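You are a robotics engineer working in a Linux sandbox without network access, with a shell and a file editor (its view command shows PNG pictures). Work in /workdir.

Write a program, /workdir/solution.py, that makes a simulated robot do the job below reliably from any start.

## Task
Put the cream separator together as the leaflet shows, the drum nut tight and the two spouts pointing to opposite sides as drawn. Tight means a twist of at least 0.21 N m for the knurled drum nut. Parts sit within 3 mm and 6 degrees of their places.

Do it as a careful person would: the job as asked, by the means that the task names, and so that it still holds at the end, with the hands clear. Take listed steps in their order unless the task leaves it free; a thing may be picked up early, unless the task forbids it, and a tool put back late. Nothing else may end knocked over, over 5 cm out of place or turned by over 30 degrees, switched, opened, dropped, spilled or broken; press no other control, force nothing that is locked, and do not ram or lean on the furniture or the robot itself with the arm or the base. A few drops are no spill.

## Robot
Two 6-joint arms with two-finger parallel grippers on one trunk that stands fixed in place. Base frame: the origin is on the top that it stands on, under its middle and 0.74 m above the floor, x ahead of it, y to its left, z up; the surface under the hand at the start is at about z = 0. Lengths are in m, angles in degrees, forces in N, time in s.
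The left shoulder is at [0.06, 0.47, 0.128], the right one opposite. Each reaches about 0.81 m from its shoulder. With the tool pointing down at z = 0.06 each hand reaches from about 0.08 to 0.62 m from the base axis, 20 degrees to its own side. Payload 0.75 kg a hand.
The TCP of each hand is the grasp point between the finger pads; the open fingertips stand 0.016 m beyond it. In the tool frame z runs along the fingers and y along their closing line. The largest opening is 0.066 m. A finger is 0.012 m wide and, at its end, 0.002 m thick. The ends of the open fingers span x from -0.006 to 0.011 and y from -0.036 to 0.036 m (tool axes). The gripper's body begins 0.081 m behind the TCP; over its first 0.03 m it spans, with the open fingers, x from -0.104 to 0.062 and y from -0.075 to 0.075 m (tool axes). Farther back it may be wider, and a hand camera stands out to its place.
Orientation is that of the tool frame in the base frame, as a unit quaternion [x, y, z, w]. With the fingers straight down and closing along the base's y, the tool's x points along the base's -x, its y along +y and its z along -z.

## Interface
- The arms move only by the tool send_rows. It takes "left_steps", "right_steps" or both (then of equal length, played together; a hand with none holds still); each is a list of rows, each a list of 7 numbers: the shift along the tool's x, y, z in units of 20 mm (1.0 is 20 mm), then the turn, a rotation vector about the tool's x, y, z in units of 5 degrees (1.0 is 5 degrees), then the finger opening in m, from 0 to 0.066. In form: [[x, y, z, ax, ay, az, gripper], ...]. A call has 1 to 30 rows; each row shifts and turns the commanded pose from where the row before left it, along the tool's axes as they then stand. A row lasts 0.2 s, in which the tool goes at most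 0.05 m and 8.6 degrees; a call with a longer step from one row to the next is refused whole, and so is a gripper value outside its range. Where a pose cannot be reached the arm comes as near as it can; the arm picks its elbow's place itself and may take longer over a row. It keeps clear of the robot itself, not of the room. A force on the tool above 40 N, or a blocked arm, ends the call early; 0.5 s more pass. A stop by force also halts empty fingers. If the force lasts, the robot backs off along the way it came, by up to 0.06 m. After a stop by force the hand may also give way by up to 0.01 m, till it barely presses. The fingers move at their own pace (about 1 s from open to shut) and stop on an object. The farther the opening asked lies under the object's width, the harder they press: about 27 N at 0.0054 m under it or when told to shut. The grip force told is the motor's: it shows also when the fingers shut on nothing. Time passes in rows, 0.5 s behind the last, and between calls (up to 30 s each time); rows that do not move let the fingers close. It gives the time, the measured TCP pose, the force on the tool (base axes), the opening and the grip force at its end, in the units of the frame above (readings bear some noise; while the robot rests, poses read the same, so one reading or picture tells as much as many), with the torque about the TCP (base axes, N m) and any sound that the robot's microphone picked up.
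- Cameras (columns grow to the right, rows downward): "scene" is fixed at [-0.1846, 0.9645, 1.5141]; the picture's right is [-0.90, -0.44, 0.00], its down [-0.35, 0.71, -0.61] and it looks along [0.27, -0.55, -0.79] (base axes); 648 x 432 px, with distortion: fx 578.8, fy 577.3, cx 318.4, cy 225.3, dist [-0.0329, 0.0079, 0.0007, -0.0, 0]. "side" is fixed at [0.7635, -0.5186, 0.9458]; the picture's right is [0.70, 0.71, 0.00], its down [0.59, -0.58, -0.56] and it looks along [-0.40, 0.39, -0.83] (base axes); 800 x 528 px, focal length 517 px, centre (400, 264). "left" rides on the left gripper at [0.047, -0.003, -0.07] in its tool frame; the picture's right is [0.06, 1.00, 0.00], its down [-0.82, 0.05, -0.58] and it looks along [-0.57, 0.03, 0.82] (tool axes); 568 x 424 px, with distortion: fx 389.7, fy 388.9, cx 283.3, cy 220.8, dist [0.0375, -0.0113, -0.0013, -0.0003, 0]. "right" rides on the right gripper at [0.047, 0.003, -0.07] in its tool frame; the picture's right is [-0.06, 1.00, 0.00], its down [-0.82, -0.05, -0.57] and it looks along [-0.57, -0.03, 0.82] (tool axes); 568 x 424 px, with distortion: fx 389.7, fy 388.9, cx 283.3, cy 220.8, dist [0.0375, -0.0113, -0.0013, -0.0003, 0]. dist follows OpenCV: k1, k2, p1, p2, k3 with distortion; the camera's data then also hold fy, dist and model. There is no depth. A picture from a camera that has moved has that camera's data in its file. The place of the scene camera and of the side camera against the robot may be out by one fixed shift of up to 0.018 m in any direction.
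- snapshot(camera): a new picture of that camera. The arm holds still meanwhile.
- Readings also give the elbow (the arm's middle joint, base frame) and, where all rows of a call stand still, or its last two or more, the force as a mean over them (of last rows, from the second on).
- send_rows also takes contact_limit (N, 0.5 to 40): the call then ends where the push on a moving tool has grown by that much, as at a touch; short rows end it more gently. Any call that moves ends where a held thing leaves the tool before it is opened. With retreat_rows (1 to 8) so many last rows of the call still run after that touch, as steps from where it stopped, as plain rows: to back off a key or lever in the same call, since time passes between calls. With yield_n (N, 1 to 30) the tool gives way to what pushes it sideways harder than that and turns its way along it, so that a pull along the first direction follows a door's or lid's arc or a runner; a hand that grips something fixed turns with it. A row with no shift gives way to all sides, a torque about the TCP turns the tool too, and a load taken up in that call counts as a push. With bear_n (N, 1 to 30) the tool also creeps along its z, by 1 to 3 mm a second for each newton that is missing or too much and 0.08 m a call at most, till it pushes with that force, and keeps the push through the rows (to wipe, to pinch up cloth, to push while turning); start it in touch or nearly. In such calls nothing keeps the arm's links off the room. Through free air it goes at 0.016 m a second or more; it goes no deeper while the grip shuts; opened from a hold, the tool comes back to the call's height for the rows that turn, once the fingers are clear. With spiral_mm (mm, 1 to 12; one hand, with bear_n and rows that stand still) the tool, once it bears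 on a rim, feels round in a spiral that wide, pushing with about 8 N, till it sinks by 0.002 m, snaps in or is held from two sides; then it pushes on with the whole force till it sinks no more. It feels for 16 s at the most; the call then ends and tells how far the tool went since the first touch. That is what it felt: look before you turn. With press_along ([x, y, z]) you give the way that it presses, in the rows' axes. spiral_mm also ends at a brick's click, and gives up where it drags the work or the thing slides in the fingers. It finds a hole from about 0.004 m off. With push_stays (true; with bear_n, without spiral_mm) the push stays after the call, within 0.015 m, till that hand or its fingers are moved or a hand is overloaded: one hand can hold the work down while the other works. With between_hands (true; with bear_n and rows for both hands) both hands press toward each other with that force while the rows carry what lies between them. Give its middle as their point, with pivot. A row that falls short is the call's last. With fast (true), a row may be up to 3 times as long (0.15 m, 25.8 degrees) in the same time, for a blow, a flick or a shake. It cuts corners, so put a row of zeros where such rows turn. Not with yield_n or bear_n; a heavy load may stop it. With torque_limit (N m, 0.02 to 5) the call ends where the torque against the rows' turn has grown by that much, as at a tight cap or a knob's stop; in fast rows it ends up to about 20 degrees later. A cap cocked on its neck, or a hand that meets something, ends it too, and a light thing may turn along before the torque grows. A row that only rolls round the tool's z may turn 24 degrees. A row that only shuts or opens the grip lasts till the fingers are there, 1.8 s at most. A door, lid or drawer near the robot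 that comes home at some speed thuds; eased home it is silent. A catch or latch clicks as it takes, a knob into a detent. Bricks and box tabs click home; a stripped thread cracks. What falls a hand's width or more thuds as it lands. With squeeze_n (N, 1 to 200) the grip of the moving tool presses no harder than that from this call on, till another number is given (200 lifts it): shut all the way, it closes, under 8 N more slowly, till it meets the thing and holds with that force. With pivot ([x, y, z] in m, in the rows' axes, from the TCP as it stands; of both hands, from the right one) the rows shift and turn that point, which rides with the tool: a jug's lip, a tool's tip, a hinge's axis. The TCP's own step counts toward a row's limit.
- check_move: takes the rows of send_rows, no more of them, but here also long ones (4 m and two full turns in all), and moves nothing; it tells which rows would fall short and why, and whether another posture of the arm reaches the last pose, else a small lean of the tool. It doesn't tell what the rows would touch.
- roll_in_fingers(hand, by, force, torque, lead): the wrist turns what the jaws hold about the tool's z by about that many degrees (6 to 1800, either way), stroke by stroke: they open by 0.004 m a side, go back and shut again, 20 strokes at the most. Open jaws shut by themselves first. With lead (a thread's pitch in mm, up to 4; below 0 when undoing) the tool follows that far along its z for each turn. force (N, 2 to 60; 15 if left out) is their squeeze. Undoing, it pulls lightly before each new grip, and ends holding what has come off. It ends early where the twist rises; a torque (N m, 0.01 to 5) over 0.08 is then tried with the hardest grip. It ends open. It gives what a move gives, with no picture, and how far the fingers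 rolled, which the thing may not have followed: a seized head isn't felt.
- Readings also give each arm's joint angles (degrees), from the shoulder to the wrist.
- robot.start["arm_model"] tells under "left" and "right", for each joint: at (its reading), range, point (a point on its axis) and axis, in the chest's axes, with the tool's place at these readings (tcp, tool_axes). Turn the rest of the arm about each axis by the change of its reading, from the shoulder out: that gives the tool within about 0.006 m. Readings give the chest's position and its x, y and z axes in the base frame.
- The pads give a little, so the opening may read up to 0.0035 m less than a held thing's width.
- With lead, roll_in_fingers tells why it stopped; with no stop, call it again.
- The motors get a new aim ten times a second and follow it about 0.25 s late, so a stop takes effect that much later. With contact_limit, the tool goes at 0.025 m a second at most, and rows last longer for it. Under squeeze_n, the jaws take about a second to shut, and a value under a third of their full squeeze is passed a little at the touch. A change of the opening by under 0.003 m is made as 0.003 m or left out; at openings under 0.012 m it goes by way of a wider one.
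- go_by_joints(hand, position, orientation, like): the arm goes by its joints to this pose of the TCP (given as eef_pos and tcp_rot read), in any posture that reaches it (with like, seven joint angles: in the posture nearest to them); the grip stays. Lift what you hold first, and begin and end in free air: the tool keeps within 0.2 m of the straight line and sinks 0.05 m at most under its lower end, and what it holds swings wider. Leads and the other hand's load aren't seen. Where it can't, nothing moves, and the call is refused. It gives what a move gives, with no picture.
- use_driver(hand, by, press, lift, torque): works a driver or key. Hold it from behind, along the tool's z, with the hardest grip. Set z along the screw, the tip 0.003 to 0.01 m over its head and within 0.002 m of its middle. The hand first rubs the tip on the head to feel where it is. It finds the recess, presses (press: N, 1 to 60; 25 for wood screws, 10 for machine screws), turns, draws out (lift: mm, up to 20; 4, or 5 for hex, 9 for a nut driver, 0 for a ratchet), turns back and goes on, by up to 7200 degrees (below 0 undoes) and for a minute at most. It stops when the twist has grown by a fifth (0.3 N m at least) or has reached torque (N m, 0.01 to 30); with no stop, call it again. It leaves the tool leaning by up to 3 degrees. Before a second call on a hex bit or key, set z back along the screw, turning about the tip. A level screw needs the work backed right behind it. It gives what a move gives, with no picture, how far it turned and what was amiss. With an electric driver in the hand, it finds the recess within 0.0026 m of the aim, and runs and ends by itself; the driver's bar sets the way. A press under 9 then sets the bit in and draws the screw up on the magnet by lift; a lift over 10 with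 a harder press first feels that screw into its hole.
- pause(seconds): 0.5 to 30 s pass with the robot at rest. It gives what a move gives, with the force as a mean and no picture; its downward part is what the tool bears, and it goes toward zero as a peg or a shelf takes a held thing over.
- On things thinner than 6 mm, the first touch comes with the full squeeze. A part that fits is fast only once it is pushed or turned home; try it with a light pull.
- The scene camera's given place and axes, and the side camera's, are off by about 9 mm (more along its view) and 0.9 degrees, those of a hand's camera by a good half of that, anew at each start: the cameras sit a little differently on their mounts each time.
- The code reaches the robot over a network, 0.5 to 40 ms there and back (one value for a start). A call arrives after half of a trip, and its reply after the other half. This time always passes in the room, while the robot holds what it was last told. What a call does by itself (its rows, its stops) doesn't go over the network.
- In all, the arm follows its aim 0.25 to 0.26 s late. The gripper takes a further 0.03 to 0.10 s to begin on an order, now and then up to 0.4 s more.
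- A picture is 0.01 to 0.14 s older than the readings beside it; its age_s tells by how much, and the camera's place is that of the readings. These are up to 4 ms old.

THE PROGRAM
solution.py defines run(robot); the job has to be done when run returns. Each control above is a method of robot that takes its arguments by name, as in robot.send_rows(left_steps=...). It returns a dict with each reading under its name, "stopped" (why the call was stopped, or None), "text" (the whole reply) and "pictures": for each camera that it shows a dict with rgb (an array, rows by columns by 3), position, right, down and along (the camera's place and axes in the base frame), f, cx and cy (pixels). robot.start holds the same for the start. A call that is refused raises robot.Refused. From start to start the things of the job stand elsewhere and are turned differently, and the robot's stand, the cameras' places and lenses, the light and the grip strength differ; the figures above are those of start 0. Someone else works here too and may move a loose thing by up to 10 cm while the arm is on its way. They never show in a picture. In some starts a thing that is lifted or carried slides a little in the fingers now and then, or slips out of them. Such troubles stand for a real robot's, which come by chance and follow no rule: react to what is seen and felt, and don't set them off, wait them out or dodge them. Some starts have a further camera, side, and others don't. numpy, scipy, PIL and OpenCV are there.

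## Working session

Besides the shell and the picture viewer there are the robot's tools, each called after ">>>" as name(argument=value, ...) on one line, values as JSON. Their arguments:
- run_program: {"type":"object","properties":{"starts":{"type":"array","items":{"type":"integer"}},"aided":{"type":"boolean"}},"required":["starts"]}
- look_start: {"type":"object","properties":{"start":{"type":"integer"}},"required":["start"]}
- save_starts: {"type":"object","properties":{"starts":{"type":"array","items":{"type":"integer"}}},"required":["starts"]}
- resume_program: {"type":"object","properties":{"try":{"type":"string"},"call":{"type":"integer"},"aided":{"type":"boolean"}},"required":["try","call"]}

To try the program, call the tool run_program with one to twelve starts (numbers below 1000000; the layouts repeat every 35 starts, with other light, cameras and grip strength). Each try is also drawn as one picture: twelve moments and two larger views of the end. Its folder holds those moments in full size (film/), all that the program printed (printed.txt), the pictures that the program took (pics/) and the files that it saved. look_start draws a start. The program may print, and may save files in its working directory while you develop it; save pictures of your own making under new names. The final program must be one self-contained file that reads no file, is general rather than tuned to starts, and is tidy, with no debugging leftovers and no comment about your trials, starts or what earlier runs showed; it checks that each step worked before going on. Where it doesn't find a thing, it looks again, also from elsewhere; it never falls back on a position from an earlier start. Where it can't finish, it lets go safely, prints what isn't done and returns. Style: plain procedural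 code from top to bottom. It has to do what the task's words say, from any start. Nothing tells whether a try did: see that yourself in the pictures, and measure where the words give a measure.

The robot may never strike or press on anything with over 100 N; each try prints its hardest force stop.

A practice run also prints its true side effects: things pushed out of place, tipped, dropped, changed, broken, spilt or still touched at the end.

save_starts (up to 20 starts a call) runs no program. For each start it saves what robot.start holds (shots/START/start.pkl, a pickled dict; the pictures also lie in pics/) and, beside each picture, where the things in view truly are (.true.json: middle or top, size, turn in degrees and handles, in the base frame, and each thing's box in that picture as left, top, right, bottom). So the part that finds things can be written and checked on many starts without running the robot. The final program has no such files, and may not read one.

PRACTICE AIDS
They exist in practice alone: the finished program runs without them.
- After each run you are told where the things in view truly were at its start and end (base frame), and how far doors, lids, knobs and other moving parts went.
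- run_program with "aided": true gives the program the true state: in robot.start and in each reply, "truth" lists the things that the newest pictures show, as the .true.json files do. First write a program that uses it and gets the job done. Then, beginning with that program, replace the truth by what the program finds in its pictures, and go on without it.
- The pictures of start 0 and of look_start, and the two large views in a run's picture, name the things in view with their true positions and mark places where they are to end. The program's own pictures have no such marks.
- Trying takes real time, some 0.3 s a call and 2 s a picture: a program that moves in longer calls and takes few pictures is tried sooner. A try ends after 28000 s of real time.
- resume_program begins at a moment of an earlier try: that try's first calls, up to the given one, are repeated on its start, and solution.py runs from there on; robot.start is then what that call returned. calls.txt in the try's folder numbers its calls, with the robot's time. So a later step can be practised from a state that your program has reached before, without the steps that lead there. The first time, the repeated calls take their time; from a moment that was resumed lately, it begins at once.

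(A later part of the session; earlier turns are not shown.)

>>> run_program(starts=[106,140,97,102,95,88,90,91,92,93,100,99])

```text
start 106: the program ran to its end; ended at 1317 s after 713 calls; force stops 0; side effects: none; picture: runs/030_start106/film.png
truly, at the start (base frame, m): drum bottom middle [0.149, -0.037, 0.05], turned -179.0 degrees; drum seal middle [0.257, -0.025, 0.018], turned -102.0 degrees; milk distributor middle [0.38, 0.045, 0.027], turned -110.0 degrees; cone disc middle [0.264, 0.335, 0.028], turned -83.0 degrees; cone disc middle [0.275, 0.256, 0.028], turned -83.0 degrees; cone disc middle [0.285, 0.176, 0.028], turned -83.0 degrees; cone disc middle [0.344, 0.345, 0.028], turned -83.0 degrees; cone disc middle [0.354, 0.266, 0.028], turned -83.0 degrees; cone disc middle [0.364, 0.186, 0.028], turned -83.0 degrees; cone disc middle [0.423, 0.355, 0.028], turned -83.0 degrees; cone disc middle [0.433, 0.276, 0.028], turned -83.0 degrees; brass top disc middle [0.443, 0.196, 0.032], turned -83.0 degrees; drum hood middle [0.486, 0.033, 0.031], turned -70.0 degrees; skim milk spout middle [0.17, -0.261, 0.034], turned -177.0 degrees; cream spout middle [0.451, -0.295, 0.027], turned -103.0 degrees; float chamber middle [0.232, -0.514, 0.019], turned 53.0 degrees
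truly, at the end (base frame, m): drum bottom middle [0.41, -0.07, 0.117], turned 175.0 degrees; drum seal middle [0.41, -0.07, 0.09], turned -156.0 degrees; milk distributor middle [0.41, -0.07, 0.118], turned -99.0 degrees; cone disc middle [0.411, -0.07, 0.102], turned -53.0 degrees; cone disc middle [0.41, -0.07, 0.106], turned -142.0 degrees; cone disc middle [0.411, -0.07, 0.109], turned -112.0 degrees; cone disc middle [0.41, -0.07, 0.113], turned -71.0 degrees; cone disc middle [0.41, -0.07, 0.116], turned 143.0 degrees; cone disc middle [0.411, -0.07, 0.119], turned -175.0 degrees; cone disc middle [0.41, -0.07, 0.123], turned -54.0 degrees; cone disc middle [0.411, -0.07, 0.126], turned -40.0 degrees; brass top disc middle [0.41, -0.07, 0.134], turned -85.0 degrees; drum hood middle [0.41, -0.07, 0.123], turned -73.0 degrees; skim milk spout middle [0.41, -0.037, 0.099], turned 92.0 degrees; cream spout middle [0.409, -0.102, 0.151], turned -92.0 degrees; float chamber middle [0.41, -0.069, 0.19], turned -151.0 degrees
The cream separator is put together.

start 140: the program ran to its end; ended at 1349 s after 762 calls; force stops 0; side effects: none; picture: runs/030_start140/film.png
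truly, at the start (base frame, m): drum bottom middle [0.163, -0.176, 0.05], turned 3.0 degrees; drum seal middle [0.247, 0.019, 0.018], turned -97.0 degrees; milk distributor middle [0.261, -0.11, 0.027], turned -168.0 degrees; cone disc middle [0.377, 0.397, 0.028], turned -100.0 degrees; cone disc middle [0.363, 0.318, 0.028], turned -100.0 degrees; cone disc middle [0.35, 0.239, 0.028], turned -100.0 degrees; cone disc middle [0.456, 0.383, 0.028], turned -100.0 degrees; cone disc middle [0.442, 0.304, 0.028], turned -100.0 degrees; cone disc middle [0.428, 0.225, 0.028], turned -100.0 degrees; cone disc middle [0.535, 0.369, 0.028], turned -100.0 degrees; cone disc middle [0.521, 0.29, 0.028], turned -100.0 degrees; brass top disc middle [0.507, 0.212, 0.032], turned -100.0 degrees; drum hood middle [0.349, 0.114, 0.031], turned 168.0 degrees; skim milk spout middle [0.407, -0.233, 0.034], turned -95.0 degrees; cream spout middle [0.265, -0.467, 0.027], turned -88.0 degrees; float chamber middle [0.078, -0.301, 0.019], turned 57.0 degrees
truly, at the end (base frame, m): drum bottom middle [0.41, -0.02, 0.117], turned -4.0 degrees; drum seal middle [0.41, -0.02, 0.09], turned -57.0 degrees; milk distributor middle [0.41, -0.02, 0.118], turned 166.0 degrees; cone disc middle [0.411, -0.02, 0.109], turned -100.0 degrees; cone disc middle [0.411, -0.02, 0.106], turned -161.0 degrees; cone disc middle [0.41, -0.02, 0.102], turned -175.0 degrees; cone disc middle [0.411, -0.02, 0.119], turned -128.0 degrees; cone disc middle [0.41, -0.02, 0.116], turned -159.0 degrees; cone disc middle [0.41, -0.02, 0.113], turned -167.0 degrees; cone disc middle [0.41, -0.02, 0.126], turned -159.0 degrees; cone disc middle [0.411, -0.02, 0.123], turned -144.0 degrees; brass top disc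 middle [0.411, -0.02, 0.134], turned -129.0 degrees; drum hood middle [0.41, -0.02, 0.123], turned 165.0 degrees; skim milk spout middle [0.41, 0.013, 0.099], turned 89.0 degrees; cream spout middle [0.41, -0.053, 0.151], turned -88.0 degrees; float chamber middle [0.408, -0.021, 0.19], turned 140.0 degrees
The cream separator is put together.

start 97: the program ran to its end; ended at 1368 s after 780 calls; force stops 0; side effects: none; picture: runs/030_start97/film.png
truly, at the start (base frame, m): drum bottom middle [0.247, 0.079, 0.05], turned 40.0 degrees; drum seal middle [0.266, -0.067, 0.018], turned -95.0 degrees; milk distributor middle [0.262, -0.169, 0.027], turned -105.0 degrees; cone disc middle [0.373, 0.375, 0.028], turned -96.0 degrees; cone disc middle [0.365, 0.296, 0.028], turned -96.0 degrees; cone disc middle [0.357, 0.216, 0.028], turned -96.0 degrees; cone disc middle [0.452, 0.367, 0.028], turned -96.0 degrees; cone disc middle [0.444, 0.288, 0.028], turned -96.0 degrees; cone disc middle [0.436, 0.208, 0.028], turned -96.0 degrees; cone disc middle [0.532, 0.359, 0.028], turned -96.0 degrees; cone disc middle [0.524, 0.28, 0.028], turned -96.0 degrees; brass top disc middle [0.516, 0.2, 0.032], turned -96.0 degrees; drum hood middle [0.503, 0.097, 0.031], turned -97.0 degrees; skim milk spout middle [0.127, -0.227, 0.034], turned -124.0 degrees; cream spout middle [0.442, -0.237, 0.027], turned -93.0 degrees; float chamber middle [0.268, -0.431, 0.019], turned -94.0 degrees
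truly, at the end (base frame, m): milk distributor middle [0.41, -0.071, 0.118], turned -107.0 degrees; cone disc middle [0.41, -0.071, 0.109], turned -83.0 degrees; cone disc middle [0.41, -0.07, 0.106], turned -157.0 degrees; cone disc middle [0.41, -0.07, 0.102], turned 180.0 degrees; cone disc middle [0.41, -0.07, 0.119], turned -72.0 degrees; cone disc middle [0.41, -0.071, 0.116], turned 179.0 degrees; cone disc middle [0.41, -0.07, 0.113], turned -173.0 degrees; cone disc middle [0.41, -0.071, 0.126], turned -78.0 degrees; cone disc middle [0.41, -0.07, 0.123], turned -81.0 degrees; brass top disc middle [0.41, -0.07, 0.134], turned -140.0 degrees; drum hood middle [0.41, -0.071, 0.123], turned -103.0 degrees; skim milk spout middle [0.412, -0.038, 0.099], turned 89.0 degrees; cream spout middle [0.41, -0.103, 0.151], turned -90.0 degrees; float chamber middle [0.409, -0.07, 0.19], turned -91.0 degrees; milk float middle [0.409, -0.07, 0.195], turned -70.0 degrees; milk bowl middle [0.409, -0.07, 0.239], turned -33.0 degrees
The cream separator is put together.

start 102: the program ran to its end; ended at 1393 s after 764 calls; force stops 0; side effects: none; picture: runs/030_start102/film.png
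truly, at the start (base frame, m): drum bottom middle [0.394, 0.076, 0.05], turned -9.0 degrees; drum seal middle [0.278, 0.057, 0.018], turned -104.0 degrees; milk distributor middle [0.291, -0.11, 0.027], turned 159.0 degrees; cone disc middle [0.24, 0.363, 0.028], turned -85.0 degrees; cone disc middle [0.247, 0.283, 0.028], turned -85.0 degrees; cone disc middle [0.255, 0.203, 0.028], turned -85.0 degrees; cone disc middle [0.32, 0.37, 0.028], turned -85.0 degrees; cone disc middle [0.327, 0.29, 0.028], turned -85.0 degrees; cone disc middle [0.335, 0.211, 0.028], turned -85.0 degrees; cone disc middle [0.399, 0.378, 0.028], turned -85.0 degrees; cone disc middle [0.407, 0.298, 0.028], turned -85.0 degrees; brass top disc middle [0.414, 0.218, 0.032], turned -85.0 degrees; drum hood middle [0.531, 0.258, 0.031], turned -121.0 degrees; skim milk spout middle [0.233, -0.284, 0.034], turned 95.0 degrees; cream spout middle [0.398, -0.228, 0.027], turned -85.0 degrees; float chamber middle [0.242, -0.473, 0.019], turned -82.0 degrees
truly, at the end (base frame, m): drum bottom middle [0.41, -0.07, 0.117], turned -3.0 degrees; drum seal middle [0.411, -0.071, 0.09], turned 13.0 degrees; milk distributor middle [0.411, -0.07, 0.118], turned 150.0 degrees; cone disc middle [0.411, -0.07, 0.102], turned 144.0 degrees; cone disc middle [0.41, -0.07, 0.106], turned -139.0 degrees; cone disc middle [0.411, -0.07, 0.109], turned -170.0 degrees; cone disc middle [0.41, -0.07, 0.113], turned -69.0 degrees; cone disc middle [0.411, -0.07, 0.116], turned -155.0 degrees; cone disc middle [0.411, -0.07, 0.119], turned -174.0 degrees; cone disc middle [0.411, -0.07, 0.123], turned -52.0 degrees; cone disc middle [0.411, -0.071, 0.126], turned 59.0 degrees; brass top disc middle [0.41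, -0.07, 0.134], turned -90.0 degrees; drum hood middle [0.411, -0.07, 0.123], turned 173.0 degrees; skim milk spout middle [0.41, -0.038, 0.099], turned 90.0 degrees; cream spout middle [0.41, -0.103, 0.151], turned -90.0 degrees; float chamber middle [0.41, -0.071, 0.19], turned 58.0 degrees
The cream separator is put together.

start 95: the program ran to its end; ended at 1207 s after 680 calls; force stops 0; side effects: none; picture: runs/030_start95/film.png
truly, at the start (base frame, m): drum bottom middle [0.147, 0.149, 0.05], turned 48.0 degrees; drum seal middle [0.27, 0.088, 0.018], turned -72.0 degrees; milk distributor middle [0.443, 0.155, 0.027], turned -169.0 degrees; cone disc middle [0.374, 0.44, 0.028], turned -86.0 degrees; cone disc middle [0.379, 0.36, 0.028], turned -86.0 degrees; cone disc middle [0.385, 0.281, 0.028], turned -86.0 degrees; cone disc middle [0.454, 0.445, 0.028], turned -86.0 degrees; cone disc middle [0.459, 0.366, 0.028], turned -86.0 degrees; cone disc middle [0.465, 0.286, 0.028], turned -86.0 degrees; cone disc middle [0.534, 0.451, 0.028], turned -86.0 degrees; cone disc middle [0.539, 0.371, 0.028], turned -86.0 degrees; brass top disc middle [0.544, 0.291, 0.032], turned -86.0 degrees; drum hood middle [0.534, 0.177, 0.031], turned -53.0 degrees; skim milk spout middle [0.204, -0.158, 0.034], turned 6.0 degrees; cream spout middle [0.425, -0.132, 0.027], turned -76.0 degrees; float chamber middle [0.224, -0.345, 0.019], turned -92.0 degrees
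truly, at the end (base frame, m): drum bottom middle [0.41, 0.03, 0.117], turned 86.0 degrees; drum seal middle [0.41, 0.03, 0.09], turned -46.0 degrees; milk distributor middle [0.41, 0.03, 0.118], turned -180.0 degrees; cone disc middle [0.41, 0.03, 0.102], turned -112.0 degrees; cone disc middle [0.41, 0.03, 0.106], turned -111.0 degrees; cone disc middle [0.411, 0.029, 0.109], turned -96.0 degrees; cone disc middle [0.41, 0.029, 0.113], turned -111.0 degrees; cone disc middle [0.41, 0.029, 0.116], turned -111.0 degrees; cone disc middle [0.411, 0.03, 0.119], turned -97.0 degrees; cone disc middle [0.411, 0.03, 0.123], turned -112.0 degrees; cone disc middle [0.411, 0.03, 0.126], turned -110.0 degrees; brass top disc middle [0.41, 0.03, 0.134], turned -128.0 degrees; drum hood middle [0.411, 0.03, 0.123], turned -90.0 degrees; skim milk spout middle [0.411, 0.063, 0.099], turned 89.0 degrees; cream spout middle [0.41, -0.002, 0.151], turned -91.0 degrees; float chamber middle [0.41, 0.031, 0.19], turned 9.0 degrees
The cream separator is put together.

start 88: the program ran to its end; ended at 1234 s after 684 calls; force stops 0; side effects: none; picture: runs/030_start88/film.png
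truly, at the start (base frame, m): drum bottom middle [0.17, 0.073, 0.05], turned 12.0 degrees; drum seal middle [0.231, -0.105, 0.018], turned -64.0 degrees; milk distributor middle [0.652, 0.203, 0.027], turned 86.0 degrees; cone disc middle [0.36, 0.341, 0.028], turned -93.0 degrees; cone disc middle [0.355, 0.261, 0.028], turned -93.0 degrees; cone disc middle [0.35, 0.181, 0.028], turned -93.0 degrees; cone disc middle [0.44, 0.336, 0.028], turned -93.0 degrees; cone disc middle [0.435, 0.256, 0.028], turned -93.0 degrees; cone disc middle [0.43, 0.176, 0.028], turned -93.0 degrees; cone disc middle [0.519, 0.331, 0.028], turned -93.0 degrees; cone disc middle [0.515, 0.251, 0.028], turned -93.0 degrees; brass top disc middle [0.51, 0.171, 0.032], turned -93.0 degrees; drum hood middle [0.428, 0.056, 0.031], turned -19.0 degrees; skim milk spout middle [0.322, -0.298, 0.034], turned -86.0 degrees; cream spout middle [0.449, -0.276, 0.027], turned -93.0 degrees; float chamber middle [0.307, -0.5, 0.019], turned 146.0 degrees
truly, at the end (base frame, m): drum bottom middle [0.41, -0.07, 0.117], turned -5.0 degrees; drum seal middle [0.41, -0.07, 0.09], turned 35.0 degrees; milk distributor middle [0.41, -0.07, 0.118], turned 54.0 degrees; cone disc middle [0.41, -0.07, 0.109], turned -83.0 degrees; cone disc middle [0.41, -0.07, 0.106], turned -157.0 degrees; cone disc middle [0.411, -0.07, 0.102], turned 177.0 degrees; cone disc middle [0.41, -0.07, 0.119], turned -67.0 degrees; cone disc middle [0.411, -0.07, 0.116], turned -172.0 degrees; cone disc middle [0.411, -0.07, 0.113], turned -168.0 degrees; cone disc middle [0.41, -0.07, 0.126], turned -59.0 degrees; cone disc middle [0.41, -0.07, 0.123], turned -66.0 degrees; brass top disc middle [0.411, -0.07,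 0.134], turned -140.0 degrees; drum hood middle [0.41, -0.07, 0.123], turned -22.0 degrees; skim milk spout middle [0.411, -0.037, 0.099], turned 89.0 degrees; cream spout middle [0.409, -0.102, 0.152], turned -91.0 degrees; float chamber middle [0.41, -0.07, 0.19], turned -114.0 degrees
The cream separator is put together.

start 90: the program ran to its end; ended at 1356 s after 765 calls; force stops 0; side effects: none; picture: runs/030_start90/film.png
truly, at the start (base frame, m): drum bottom middle [0.216, 0.167, 0.05], turned 67.0 degrees; drum seal middle [0.245, 0.039, 0.018], turned -102.0 degrees; milk distributor middle [0.329, -0.065, 0.027], turned 128.0 degrees; cone disc middle [0.368, 0.482, 0.028], turned -102.0 degrees; cone disc middle [0.352, 0.403, 0.028], turned -102.0 degrees; cone disc middle [0.336, 0.325, 0.028], turned -102.0 degrees; cone disc middle [0.447, 0.465, 0.028], turned -102.0 degrees; cone disc middle [0.431, 0.387, 0.028], turned -102.0 degrees; cone disc middle [0.415, 0.309, 0.028], turned -102.0 degrees; cone disc middle [0.525, 0.449, 0.028], turned -102.0 degrees; cone disc middle [0.509, 0.371, 0.028], turned -102.0 degrees; brass top disc middle [0.493, 0.293, 0.032], turned -102.0 degrees; drum hood middle [0.355, 0.151, 0.031], turned 23.0 degrees; skim milk spout middle [0.171, -0.125, 0.034], turned 108.0 degrees; cream spout middle [0.434, -0.148, 0.027], turned -91.0 degrees; float chamber middle [0.195, -0.349, 0.019], turned -34.0 degrees
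truly, at the end (base frame, m): drum bottom middle [0.41, 0.03, 0.117], turned 85.0 degrees; drum seal middle [0.41, 0.031, 0.09], turned -164.0 degrees; milk distributor middle [0.41, 0.03, 0.118], turned 117.0 degrees; cone disc middle [0.41, 0.03, 0.109], turned -154.0 degrees; cone disc middle [0.411, 0.03, 0.106], turned 173.0 degrees; cone disc middle [0.41, 0.029, 0.102], turned -97.0 degrees; cone disc middle [0.41, 0.029, 0.119], turned -155.0 degrees; cone disc middle [0.41, 0.03, 0.116], turned 171.0 degrees; cone disc middle [0.41, 0.029, 0.113], turned -100.0 degrees; cone disc middle [0.41, 0.029, 0.126], turned -137.0 degrees; cone disc middle [0.41, 0.03, 0.123], turned -98.0 degrees; brass top disc middle [0.41, 0.029, 0.134], turned -144.0 degrees; drum hood middle [0.41, 0.03, 0.123], turned 7.0 degrees; skim milk spout middle [0.411, 0.062, 0.099], turned 89.0 degrees; cream spout middle [0.41, -0.003, 0.151], turned -91.0 degrees; float chamber middle [0.41, 0.029, 0.19], turned -110.0 degrees
The cream separator is put together.

start 91: the program ran to its end; ended at 1309 s after 524 calls; force stops 0; side effects: none; picture: runs/030_start91/film.png
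truly, at the start (base frame, m): drum bottom middle [0.483, -0.013, 0.05], turned -84.0 degrees; drum seal middle [0.339, 0.086, 0.018], turned -78.0 degrees; milk distributor middle [0.463, 0.069, 0.027], turned 159.0 degrees; cone disc middle [0.341, 0.361, 0.028], turned -90.0 degrees; cone disc middle [0.341, 0.281, 0.028], turned -90.0 degrees; cone disc middle [0.34, 0.201, 0.028], turned -90.0 degrees; cone disc middle [0.421, 0.36, 0.028], turned -90.0 degrees; cone disc middle [0.421, 0.28, 0.028], turned -90.0 degrees; cone disc middle [0.42, 0.2, 0.028], turned -90.0 degrees; cone disc middle [0.501, 0.36, 0.028], turned -90.0 degrees; cone disc middle [0.501, 0.28, 0.028], turned -90.0 degrees; brass top disc middle [0.5, 0.2, 0.032], turned -90.0 degrees; drum hood middle [0.666, 0.211, 0.031], turned 173.0 degrees; skim milk spout middle [0.273, -0.064, 0.034], turned -93.0 degrees; cream spout middle [0.46, -0.242, 0.027], turned -86.0 degrees; float chamber middle [0.297, -0.437, 0.019], turned 63.0 degrees
truly, at the end (base frame, m): drum bottom middle [0.41, -0.07, 0.117], turned -90.0 degrees; drum seal middle [0.41, -0.07, 0.09], turned 46.0 degrees; milk distributor middle [0.41, -0.07, 0.118], turned -180.0 degrees; cone disc middle [0.324, -0.21, 0.011], turned 121.0 degrees; cone disc middle [0.324, -0.21, 0.007], turned 64.0 degrees; cone disc middle [0.41, -0.071, 0.103], turned -176.0 degrees; cone disc middle [0.419, 0.363, 0.028], turned -91.0 degrees; cone disc middle [0.418, 0.283, 0.028], turned -91.0 degrees; cone disc middle [0.324, -0.21, 0.014], turned 9.0 degrees; cone disc middle [0.499, 0.361, 0.028], turned -91.0 degrees; cone disc middle [0.498, 0.282, 0.028], turned -91.0 degrees; brass top disc middle [0.496, 0.202, 0.032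], turned -91.0 degrees; drum hood middle [0.666, 0.211, 0.031], turned 173.0 degrees; skim milk spout middle [0.273, -0.064, 0.034], turned -93.0 degrees; cream spout middle [0.46, -0.242, 0.027], turned -86.0 degrees; float chamber middle [0.297, -0.437, 0.019], turned 63.0 degrees
Stopped, since the disc does not go in. Not done: disc, top disc, hood, nut, skim spout, cream spout, chamber, float, bowl, tap.

start 92: the program ran to its end; ended at 1340 s after 741 calls; force stops 0; side effects: none; picture: runs/030_start92/film.png
truly, at the start (base frame, m): drum bottom middle [0.108, -0.004, 0.05], turned 55.0 degrees; drum seal middle [0.233, -0.063, 0.018], turned -99.0 degrees; milk distributor middle [0.238, 0.141, 0.027], turned -110.0 degrees; cone disc middle [0.273, 0.417, 0.028], turned -98.0 degrees; cone disc middle [0.261, 0.338, 0.028], turned -98.0 degrees; cone disc middle [0.249, 0.259, 0.028], turned -98.0 degrees; cone disc middle [0.352, 0.406, 0.028], turned -98.0 degrees; cone disc middle [0.34, 0.326, 0.028], turned -98.0 degrees; cone disc middle [0.329, 0.247, 0.028], turned -98.0 degrees; cone disc middle [0.431, 0.394, 0.028], turned -98.0 degrees; cone disc middle [0.419, 0.315, 0.028], turned -98.0 degrees; brass top disc middle [0.408, 0.235, 0.032], turned -98.0 degrees; drum hood middle [0.435, 0.089, 0.031], turned -130.0 degrees; skim milk spout middle [0.27, -0.223, 0.034], turned -90.0 degrees; cream spout middle [0.395, -0.174, 0.027], turned -93.0 degrees; float chamber middle [0.331, -0.448, 0.019], turned -82.0 degrees
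truly, at the end (base frame, m): drum bottom middle [0.36, -0.02, 0.117], turned -4.0 degrees; drum seal middle [0.36, -0.02, 0.09], turned 25.0 degrees; milk distributor middle [0.36, -0.02, 0.118], turned -131.0 degrees; cone disc middle [0.36, -0.02, 0.109], turned -116.0 degrees; cone disc middle [0.36, -0.021, 0.106], turned -86.0 degrees; cone disc middle [0.36, -0.02, 0.102], turned -98.0 degrees; cone disc middle [0.36, -0.021, 0.119], turned -135.0 degrees; cone disc middle [0.36, -0.021, 0.116], turned -116.0 degrees; cone disc middle [0.359, -0.02, 0.113], turned -99.0 degrees; cone disc middle [0.36, -0.021, 0.126], turned -135.0 degrees; cone disc middle [0.36, -0.021, 0.123], turned -117.0 degrees; brass top disc middle [0.36, -0.02, 0.134], turned -130.0 degrees; drum hood middle [0.359, -0.02, 0.123], turned -148.0 degrees; skim milk spout middle [0.36, 0.014, 0.099], turned 90.0 degrees; cream spout middle [0.36, -0.05, 0.151], turned -90.0 degrees; float chamber middle [0.36, -0.018, 0.19], turned -23.0 degrees
The cream separator is put together.

start 93: the program ran to its end; ended at 1160 s after 648 calls; force stops 0; side effects: none; picture: runs/030_start93/film.png
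truly, at the start (base frame, m): drum bottom middle [0.141, -0.034, 0.05], turned -105.0 degrees; drum seal middle [0.253, -0.007, 0.018], turned -77.0 degrees; milk distributor middle [0.272, 0.093, 0.027], turned -136.0 degrees; cone disc middle [0.257, 0.346, 0.028], turned -75.0 degrees; cone disc middle [0.278, 0.269, 0.028], turned -75.0 degrees; cone disc middle [0.298, 0.192, 0.028], turned -75.0 degrees; cone disc middle [0.334, 0.367, 0.028], turned -75.0 degrees; cone disc middle [0.355, 0.289, 0.028], turned -75.0 degrees; cone disc middle [0.375, 0.212, 0.028], turned -75.0 degrees; cone disc middle [0.411, 0.387, 0.028], turned -75.0 degrees; cone disc middle [0.432, 0.31, 0.028], turned -75.0 degrees; brass top disc middle [0.453, 0.233, 0.032], turned -75.0 degrees; drum hood middle [0.44, 0.071, 0.031], turned -117.0 degrees; skim milk spout middle [0.237, -0.259, 0.034], turned 149.0 degrees; cream spout middle [0.43, -0.3, 0.027], turned -84.0 degrees; float chamber middle [0.317, -0.545, 0.019], turned 116.0 degrees
truly, at the end (base frame, m): drum bottom middle [0.41, -0.07, 0.117], turned -94.0 degrees; drum seal middle [0.41, -0.07, 0.09], turned -150.0 degrees; milk distributor middle [0.41, -0.07, 0.118], turned -166.0 degrees; cone disc middle [0.41, -0.07, 0.102], turned 15.0 degrees; cone disc middle [0.411, -0.07, 0.106], turned -139.0 degrees; cone disc middle [0.411, -0.069, 0.109], turned -152.0 degrees; cone disc middle [0.41, -0.07, 0.113], turned -75.0 degrees; cone disc middle [0.41, -0.069, 0.116], turned -76.0 degrees; cone disc middle [0.41, -0.07, 0.119], turned 133.0 degrees; cone disc middle [0.411, -0.07, 0.123], turned -48.0 degrees; cone disc middle [0.411, -0.07, 0.126], turned 15.0 degrees; drum hood middle [0.41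, -0.07, 0.123], turned -118.0 degrees; skim milk spout middle [0.411, -0.038, 0.099], turned 90.0 degrees; cream spout middle [0.409, -0.103, 0.151], turned -92.0 degrees; float chamber middle [0.409, -0.07, 0.19], turned 175.0 degrees; milk float middle [0.409, -0.07, 0.195], turned -140.0 degrees
The cream separator is put together.

start 100: the program ran to its end; ended at 1287 s after 685 calls; force stops 0; side effects: none; picture: runs/030_start100/film.png
truly, at the start (base frame, m): drum bottom middle [0.452, 0.123, 0.05], turned -97.0 degrees; drum seal middle [0.34, 0.032, 0.018], turned -62.0 degrees; milk distributor middle [0.149, 0.016, 0.027], turned 175.0 degrees; cone disc middle [0.289, 0.38, 0.028], turned -89.0 degrees; cone disc middle [0.29, 0.3, 0.028], turned -89.0 degrees; cone disc middle [0.291, 0.22, 0.028], turned -89.0 degrees; cone disc middle [0.369, 0.381, 0.028], turned -89.0 degrees; cone disc middle [0.37, 0.301, 0.028], turned -89.0 degrees; cone disc middle [0.371, 0.221, 0.028], turned -89.0 degrees; cone disc middle [0.449, 0.382, 0.028], turned -89.0 degrees; cone disc middle [0.45, 0.302, 0.028], turned -89.0 degrees; brass top disc middle [0.451, 0.222, 0.032], turned -89.0 degrees; drum hood middle [0.509, -0.007, 0.031], turned 86.0 degrees; skim milk spout middle [0.215, -0.313, 0.034], turned -35.0 degrees; cream spout middle [0.395, -0.226, 0.027], turned -93.0 degrees; float chamber middle [0.228, -0.56, 0.019], turned 179.0 degrees
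truly, at the end (base frame, m): drum bottom middle [0.41, -0.07, 0.117], turned -95.0 degrees; milk distributor middle [0.41, -0.07, 0.118], turned 150.0 degrees; cone disc middle [0.41, -0.069, 0.102], turned -69.0 degrees; cone disc middle [0.41, -0.07, 0.106], turned -143.0 degrees; cone disc middle [0.41, -0.069, 0.109], turned -176.0 degrees; cone disc middle [0.41, -0.07, 0.113], turned -69.0 degrees; cone disc middle [0.41, -0.07, 0.116], turned -56.0 degrees; cone disc middle [0.41, -0.07, 0.119], turned 143.0 degrees; cone disc middle [0.41, -0.07, 0.123], turned -49.0 degrees; cone disc middle [0.41, -0.07, 0.126], turned 26.0 degrees; brass top disc middle [0.41, -0.07, 0.134], turned -79.0 degrees; drum hood middle [0.41, -0.07, 0.123], turned 83.0 degrees; skim milk spout middle [0.41, -0.038, 0.099], turned 90.0 degrees; cream spout middle [0.409, -0.104, 0.151], turned -91.0 degrees; float chamber middle [0.409, -0.071, 0.19], turned -24.0 degrees; milk float middle [0.41, -0.071, 0.195], turned -168.0 degrees
The cream separator is put together.

start 99: the program ran to its end; ended at 1259 s after 702 calls; force stops 0; side effects: none; picture: runs/030_start99/film.png
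truly, at the start (base frame, m): drum bottom middle [0.434, 0.086, 0.05], turned 169.0 degrees; drum seal middle [0.25, -0.105, 0.018], turned -105.0 degrees; milk distributor middle [0.514, -0.039, 0.027], turned 33.0 degrees; cone disc middle [0.311, 0.343, 0.028], turned -82.0 degrees; cone disc middle [0.321, 0.264, 0.028], turned -82.0 degrees; cone disc middle [0.332, 0.185, 0.028], turned -82.0 degrees; cone disc middle [0.39, 0.354, 0.028], turned -82.0 degrees; cone disc middle [0.401, 0.274, 0.028], turned -82.0 degrees; cone disc middle [0.411, 0.195, 0.028], turned -82.0 degrees; cone disc middle [0.469, 0.364, 0.028], turned -82.0 degrees; cone disc middle [0.48, 0.285, 0.028], turned -82.0 degrees; brass top disc middle [0.491, 0.206, 0.032], turned -82.0 degrees; drum hood middle [0.584, 0.227, 0.031], turned 3.0 degrees; skim milk spout middle [0.217, -0.286, 0.034], turned -9.0 degrees; cream spout middle [0.428, -0.258, 0.027], turned -100.0 degrees; float chamber middle [0.236, -0.443, 0.019], turned -162.0 degrees
truly, at the end (base frame, m): drum bottom middle [0.41, -0.07, 0.117], turned 176.0 degrees; drum seal middle [0.41, -0.071, 0.09], turned -156.0 degrees; cone disc middle [0.41, -0.07, 0.102], turned -84.0 degrees; cone disc middle [0.41, -0.07, 0.109], turned -143.0 degrees; cone disc middle [0.411, -0.07, 0.113], turned -77.0 degrees; cone disc middle [0.41, -0.07, 0.116], turned -87.0 degrees; cone disc middle [0.411, -0.07, 0.119], turned -175.0 degrees; cone disc middle [0.411, -0.07, 0.123], turned -73.0 degrees; cone disc middle [0.411, -0.07, 0.126], turned -39.0 degrees; brass top disc middle [0.41, -0.07, 0.134], turned -81.0 degrees; drum hood middle [0.41, -0.07, 0.123], turned -14.0 degrees; skim milk spout middle [0.41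, -0.038, 0.099], turned 89.0 degrees; cream spout middle [0.41, -0.102, 0.151], turned -88.0 degrees; float chamber middle [0.409, -0.069, 0.19], turned -122.0 degrees; milk float middle [0.408, -0.07, 0.195], turned -96.0 degrees; milk bowl middle [0.409, -0.07, 0.239], turned 39.0 degrees
The cream separator is put together.
```

View /workdir/runs/030_start91/film.png

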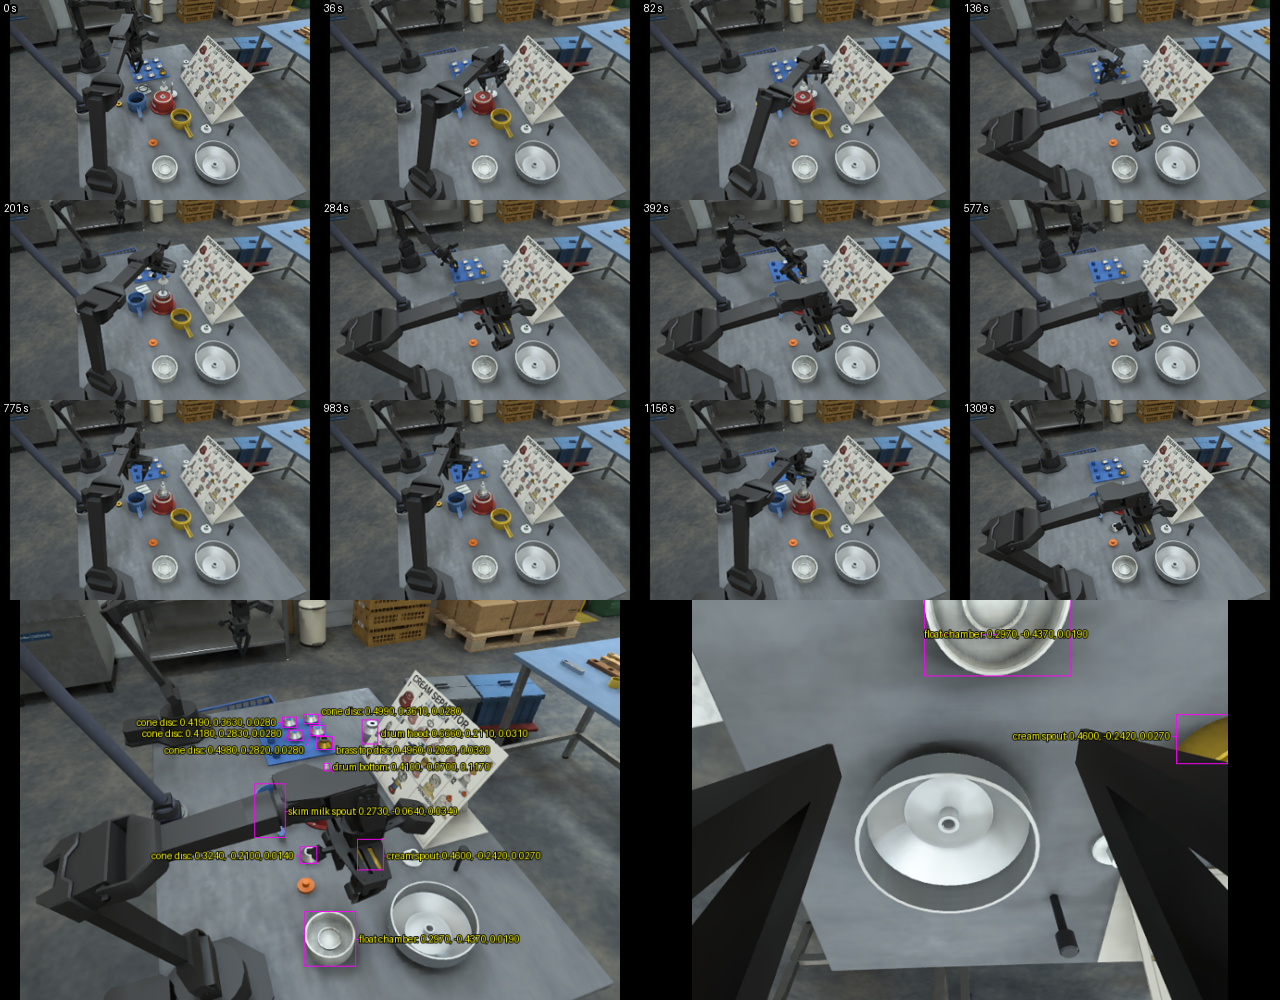

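```bash
cd /workdir; ls runs/030_start91 runs/030_start91/film; ls runs/030_start91/pics | wc -l; sed -n 1,5p runs/030_start91/calls.txt | cut -c1-300; sed -n 95,260p runs/030_start91/calls.txt | cut -c1-160
```

```text
runs/030_start91:
calls.txt
film
film.png
pics
printed.txt
solution.py

runs/030_start91/film:
00_0s.png
01_36s.png
02_82s.png
03_136s.png
04_201s.png
05_284s.png
06_392s.png
07_577s.png
08_775s.png
09_983s.png
10_1156s.png
11_1309s.png
264
1 1.9 s go_by_joints
2 4.0 s send_rows
3 6.2 s send_rows
4 6.9 s go_by_joints
5 9.7 s send_rows
95 186.1 s send_rows
96 188.0 s send_rows
97 191.1 s send_rows
98 191.1 s snapshot
99 193.4 s send_rows
100 195.3 s send_rows
101 197.2 s send_rows
102 199.3 s send_rows
103 201.3 s send_rows
104 203.2 s send_rows
105 205.1 s send_rows
106 206.5 s send_rows
107 207.8 s send_rows
108 209.2 s send_rows
109 211.5 s send_rows
110 212.8 s send_rows
111 213.7 s send_rows
112 215.8 s send_rows
113 217.4 s send_rows
114 217.4 s snapshot
115 221.2 s send_rows
116 225.3 s send_rows
117 225.3 s snapshot
118 229.4 s send_rows
119 229.4 s snapshot
120 231.2 s send_rows
121 231.2 s snapshot
122 233.7 s send_rows
123 235.6 s send_rows
124 237.1 s send_rows
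125 239.1 s send_rows
126 245.0 s send_rows
127 245.0 s snapshot
128 247.1 s send_rows
129 249.0 s send_rows
130 251.5 s send_rows
131 253.6 s send_rows
132 255.8 s send_rows
133 257.7 s send_rows
134 260.0 s send_rows
135 261.3 s send_rows
136 262.8 s send_rows
137 264.1 s send_rows
138 265.7 s send_rows
139 266.6 s send_rows
140 268.9 s send_rows
141 270.5 s send_rows
142 270.5 s snapshot
143 274.5 s send_rows
144 274.6 s snapshot
145 276.3 s send_rows
146 276.3 s snapshot
147 278.9 s send_rows
148 281.0 s send_rows
149 282.3 s send_rows
150 284.2 s send_rows
151 288.9 s send_rows
152 288.9 s snapshot
153 290.9 s send_rows
154 293.4 s send_rows
155 295.4 s send_rows
156 296.9 s send_rows
157 298.2 s send_rows
158 299.7 s send_rows
159 301.2 s send_rows
160 302.1 s send_rows
161 304.5 s send_rows
162 306.0 s send_rows
163 306.0 s snapshot
164 310.6 s send_rows
165 310.6 s snapshot
166 312.4 s send_rows
167 312.4 s snapshot
168 315.0 s send_rows
169 316.9 s send_rows
170 319.0 s send_rows
171 320.5 s send_rows
172 322.4 s send_rows
173 327.1 s send_rows
174 327.1 s snapshot
175 329.3 s send_rows
176 331.2 s send_rows
177 333.8 s send_rows
178 335.1 s send_rows
179 336.4 s send_rows
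180 337.7 s send_rows
181 339.0 s send_rows
182 340.6 s send_rows
183 343.7 s send_rows
184 344.4 s go_by_joints
185 345.6 s send_rows
186 345.6 s snapshot
187 347.3 s send_rows
188 347.3 s snapshot
189 349.1 s send_rows
190 349.1 s snapshot
191 352.2 s send_rows
192 352.2 s snapshot
193 355.5 s send_rows
194 357.4 s send_rows
195 360.0 s send_rows
196 361.9 s send_rows
197 363.8 s send_rows
198 365.7 s send_rows
199 367.9 s send_rows
200 370.1 s send_rows
201 371.6 s send_rows
202 373.1 s send_rows
203 374.4 s send_rows
204 375.9 s send_rows
205 377.2 s send_rows
206 378.8 s send_rows
207 381.9 s send_rows
208 382.6 s go_by_joints
209 383.8 s send_rows
210 383.8 s snapshot
211 386.8 s send_rows
212 386.9 s snapshot
213 390.1 s send_rows
214 392.0 s send_rows
215 394.5 s send_rows
216 396.5 s send_rows
217 398.4 s send_rows
218 399.9 s send_rows
219 401.2 s send_rows
220 402.7 s send_rows
221 404.1 s send_rows
222 405.6 s send_rows
223 408.7 s send_rows
224 409.4 s go_by_joints
225 410.6 s send_rows
226 410.6 s snapshot
227 413.8 s send_rows
228 413.8 s snapshot
229 417.1 s send_rows
230 419.0 s send_rows
231 421.5 s send_rows
232 423.6 s send_rows
233 424.7 s send_rows
234 427.0 s send_rows
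235 427.8 s go_by_joints
236 429.3 s send_rows
237 429.3 s snapshot
238 432.1 s send_rows
239 432.1 s snapshot
240 435.3 s send_rows
241 435.3 s snapshot
242 449.7 s send_rows
243 449.7 s snapshot
244 466.5 s send_rows
245 466.5 s snapshot
246 484.9 s send_rows
247 484.9 s snapshot
248 486.6 s send_rows
249 486.6 s snapshot
250 489.0 s send_rows
251 491.2 s send_rows
252 492.7 s send_rows
253 494.6 s send_rows
254 500.5 s send_rows
255 500.5 s snapshot
256 502.6 s send_rows
257 505.1 s send_rows
258 507.2 s send_rows
259 509.3 s send_rows
260 511.2 s send_rows
```

```bash
cd /workdir; ls runs/030_start91/pics | grep png | tr '\n' ' '; cat dev/mont.py; sed -n 260,524p runs/030_start91/calls.txt | awk '{printf "%s:%s ", $1, substr($4,1,2)}' | fold -w 200
```

```text
000_left.png 000_right.png 000_scene.png 000_side.png 009_scene.png 011_left.png 014_left.png 016_left.png 020_right.png 023_right.png 025_right.png 028_right.png 030_right.png 033_right.png 037_left.png 039_left.png 043_right.png 045_right.png 047_right.png 050_right.png 052_right.png 055_right.png 057_right.png 065_right.png 068_left.png 077_right.png 082_right.png 086_left.png 088_left.png 091_left.png 097_left.png 108_left.png 111_right.png 114_right.png 116_right.png 122_right.png 140_right.png 144_left.png 146_left.png 148_left.png 155_left.png 172_left.png 174_left.png 176_left.png 183_left.png 195_left.png 197_left.png 199_left.png 207_left.png 220_left.png 222_left.png 224_left.png 227_right.png 246_left.png 248_right.png 263_left.png 266_right.png 275_left.png 277_left.png 279_left.png 282_left.png 284_left.png 287_left.png 289_left.png 295_left.png 312_left.png 314_left.png 316_right.png 330_left.png 332_left.png 334_left.png 337_left.png 339_left.png 343_right.png 345_right.png 347_right.png 355_right.png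 367_right.png 369_right.png 371_right.png 373_right.png 376_right.png 378_right.png 380_right.png 382_right.png 390_right.png 401_right.png 403_right.png 405_right.png 408_right.png 410_right.png 412_right.png 415_right.png 423_right.png 436_right.png 438_right.png 441_right.png 443_right.png 445_right.png 448_right.png 450_right.png 452_right.png 458_right.png 468_right.png 470_right.png 472_right.png 475_right.png 477_right.png 479_right.png 481_right.png 484_right.png 486_right.png 488_right.png 494_right.png 508_right.png 510_right.png 513_right.png 515_right.png 517_right.png 520_right.png 522_right.png 530_right.png 541_right.png 543_right.png 545_right.png 548_right.png 550_right.png 552_right.png 554_right.png 559_right.png 573_right.png 575_right.png import sys, cv2, numpy as np
def mont(ims, cols, w=None, labels=None):
    if w:
        ims=[cv2.resize(i,(w,int(round(i.shape[0]*w/i.shape[1]))),interpolation=cv2.INTER_AREA if w<i.shape[1] else cv2.INTER_CUBIC) for i in ims]
    H=max(i.shape[0] for i in ims); W=max(i.shape[1] for i in ims)
    rows=(len(ims)+cols-1)//cols
    out=np.zeros((rows*H,cols*W,3),np.uint8)
    for k,i in enumerate(ims):
        r,c=divmod(k,cols); out[r*H:r*H+i.shape[0],c*W:c*W+i.shape[1]]=i
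        if labels: cv2.putText(out,str(labels[k]),(c*W+3,r*H+14),0,0.45,(0,0,0),3); cv2.putText(out,str(labels[k]),(c*W+3,r*H+14),0,0.45,(0,255,255),1)
    return out
if __name__=='__main__':
    out,cols,w=sys.argv[1],int(sys.argv[2]),int(sys.argv[3])
    fs=sys.argv[4:]
    cv2.imwrite(out,mont([cv2.imread(f) for f in fs],cols,w or None,[f.split('/')[-1][:-4] if 'shots' not in f else f.split('/')[1] for f in fs]))
260:se 261:se 262:se 263:se 264:se 265:se 266:se 267:se 268:se 269:go 270:se 271:sn 272:se 273:sn 274:se 275:sn 276:se 277:se 278:se 279:se 280:se 281:se 282:se 283:se 284:se 285:se 286:se 287:se 288:
sn 289:se 290:sn 291:se 292:sn 293:se 294:sn 295:se 296:sn 297:se 298:se 299:sn 300:se 301:sn 302:se 303:sn 304:se 305:se 306:se 307:se 308:se 309:se 310:se 311:sn 312:se 313:se 314:se 315:se 316:se 3
17:se 318:se 319:se 320:se 321:se 322:sn 323:se 324:sn 325:se 326:sn 327:se 328:sn 329:se 330:sn 331:se 332:sn 333:se 334:sn 335:se 336:sn 337:se 338:se 339:se 340:se 341:se 342:se 343:sn 344:se 345:s
e 346:se 347:se 348:se 349:se 350:se 351:se 352:se 353:se 354:sn 355:se 356:sn 357:se 358:sn 359:se 360:sn 361:se 362:sn 363:se 364:sn 365:se 366:sn 367:se 368:se 369:se 370:se 371:se 372:se 373:se 37
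4:sn 375:se 376:se 377:se 378:se 379:se 380:se 381:se 382:se 383:se 384:se 385:se 386:se 387:sn 388:se 389:sn 390:se 391:sn 392:se 393:sn 394:se 395:sn 396:se 397:sn 398:se 399:sn 400:se 401:sn 402:se
 403:se 404:se 405:se 406:se 407:sn 408:se 409:se 410:se 411:se 412:se 413:se 414:se 415:se 416:se 417:sn 418:se 419:sn 420:se 421:sn 422:se 423:sn 424:se 425:sn 426:se 427:sn 428:se 429:sn 430:se 431
:sn 432:se 433:sn 434:se 435:sn 436:se 437:se 438:se 439:se 440:se 441:sn 442:se 443:se 444:se 445:se 446:se 447:se 448:se 449:se 450:se 451:se 452:se 453:se 454:se 455:sn 456:se 457:sn 458:se 459:sn 
460:se 461:sn 462:se 463:sn 464:se 465:sn 466:se 467:sn 468:se 469:se 470:se 471:se 472:se 473:se 474:se 475:sn 476:se 477:se 478:se 479:se 480:se 481:se 482:se 483:se 484:se 485:se 486:sn 487:se 488:
sn 489:se 490:sn 491:se 492:sn 493:se 494:sn 495:se 496:sn 497:se 498:sn 499:se 500:se 501:se 502:se 503:sn 504:se 505:se 506:se 507:se 508:se 509:se 510:se 511:se 512:se 513:se 514:go 515:se 516:sn 5
17:se 518:sn 519:se 520:se 521:se 522:se 523:go 524:se 
```

```bash
cd /workdir/runs/030_start91/pics; python ../../../dev/mont.py ../../../dev/v/a.png 4 400 140_right.png 144_left.png 148_left.png 155_left.png 172_left.png 176_left.png 183_left.png 195_left.png 199_left.png 207_left.png 220_left.png 222_left.png 224_left.png 227_right.png 246_left.png 248_right.png
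```

```text
(no output)
```

View /workdir/dev/v/a.png

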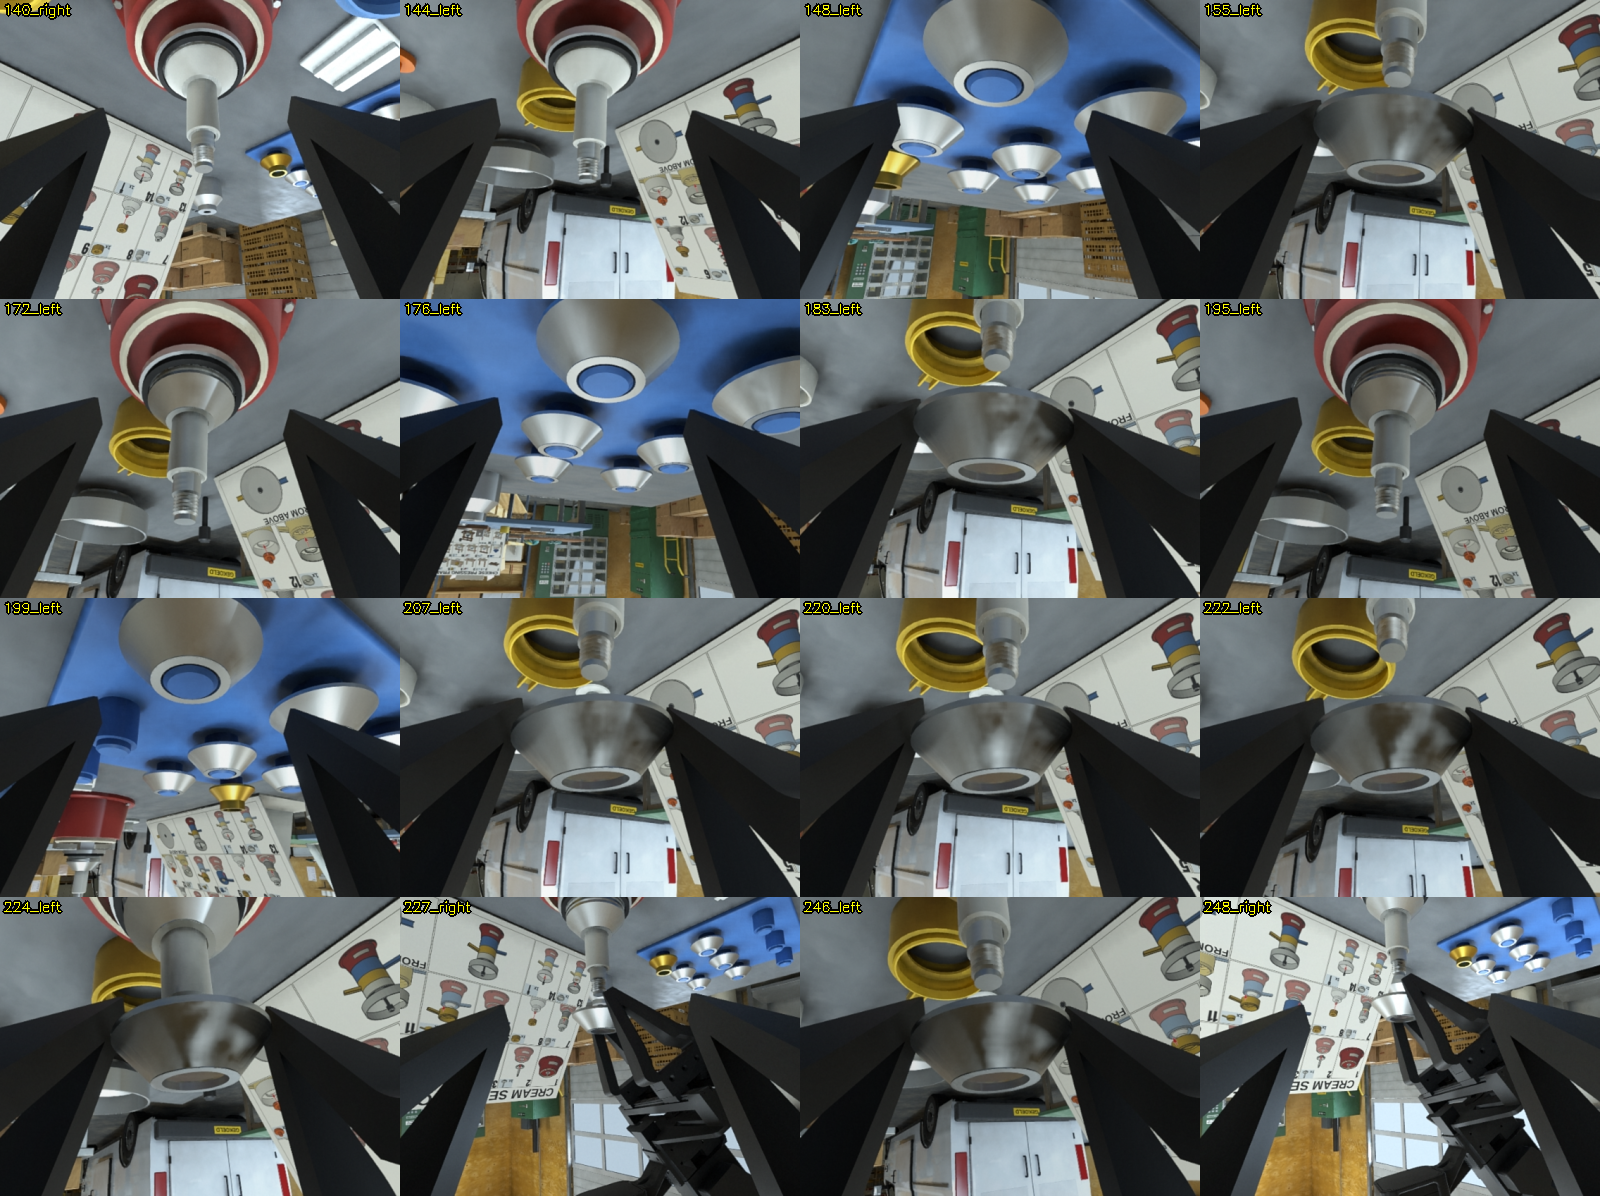

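```bash
cd /workdir/runs/030_start91/pics; python ../../../dev/mont.py ../../../dev/v/a.png 5 320 263_left.png 266_right.png 275_left.png 277_left.png 279_left.png 282_left.png 284_left.png 287_left.png 289_left.png 295_left.png 312_left.png 314_left.png 316_right.png 330_left.png 332_left.png 334_left.png 337_left.png 339_left.png 343_right.png 345_right.png 347_right.png 355_right.png 367_right.png 369_right.png 371_right.png
```

```text
(no output)
```

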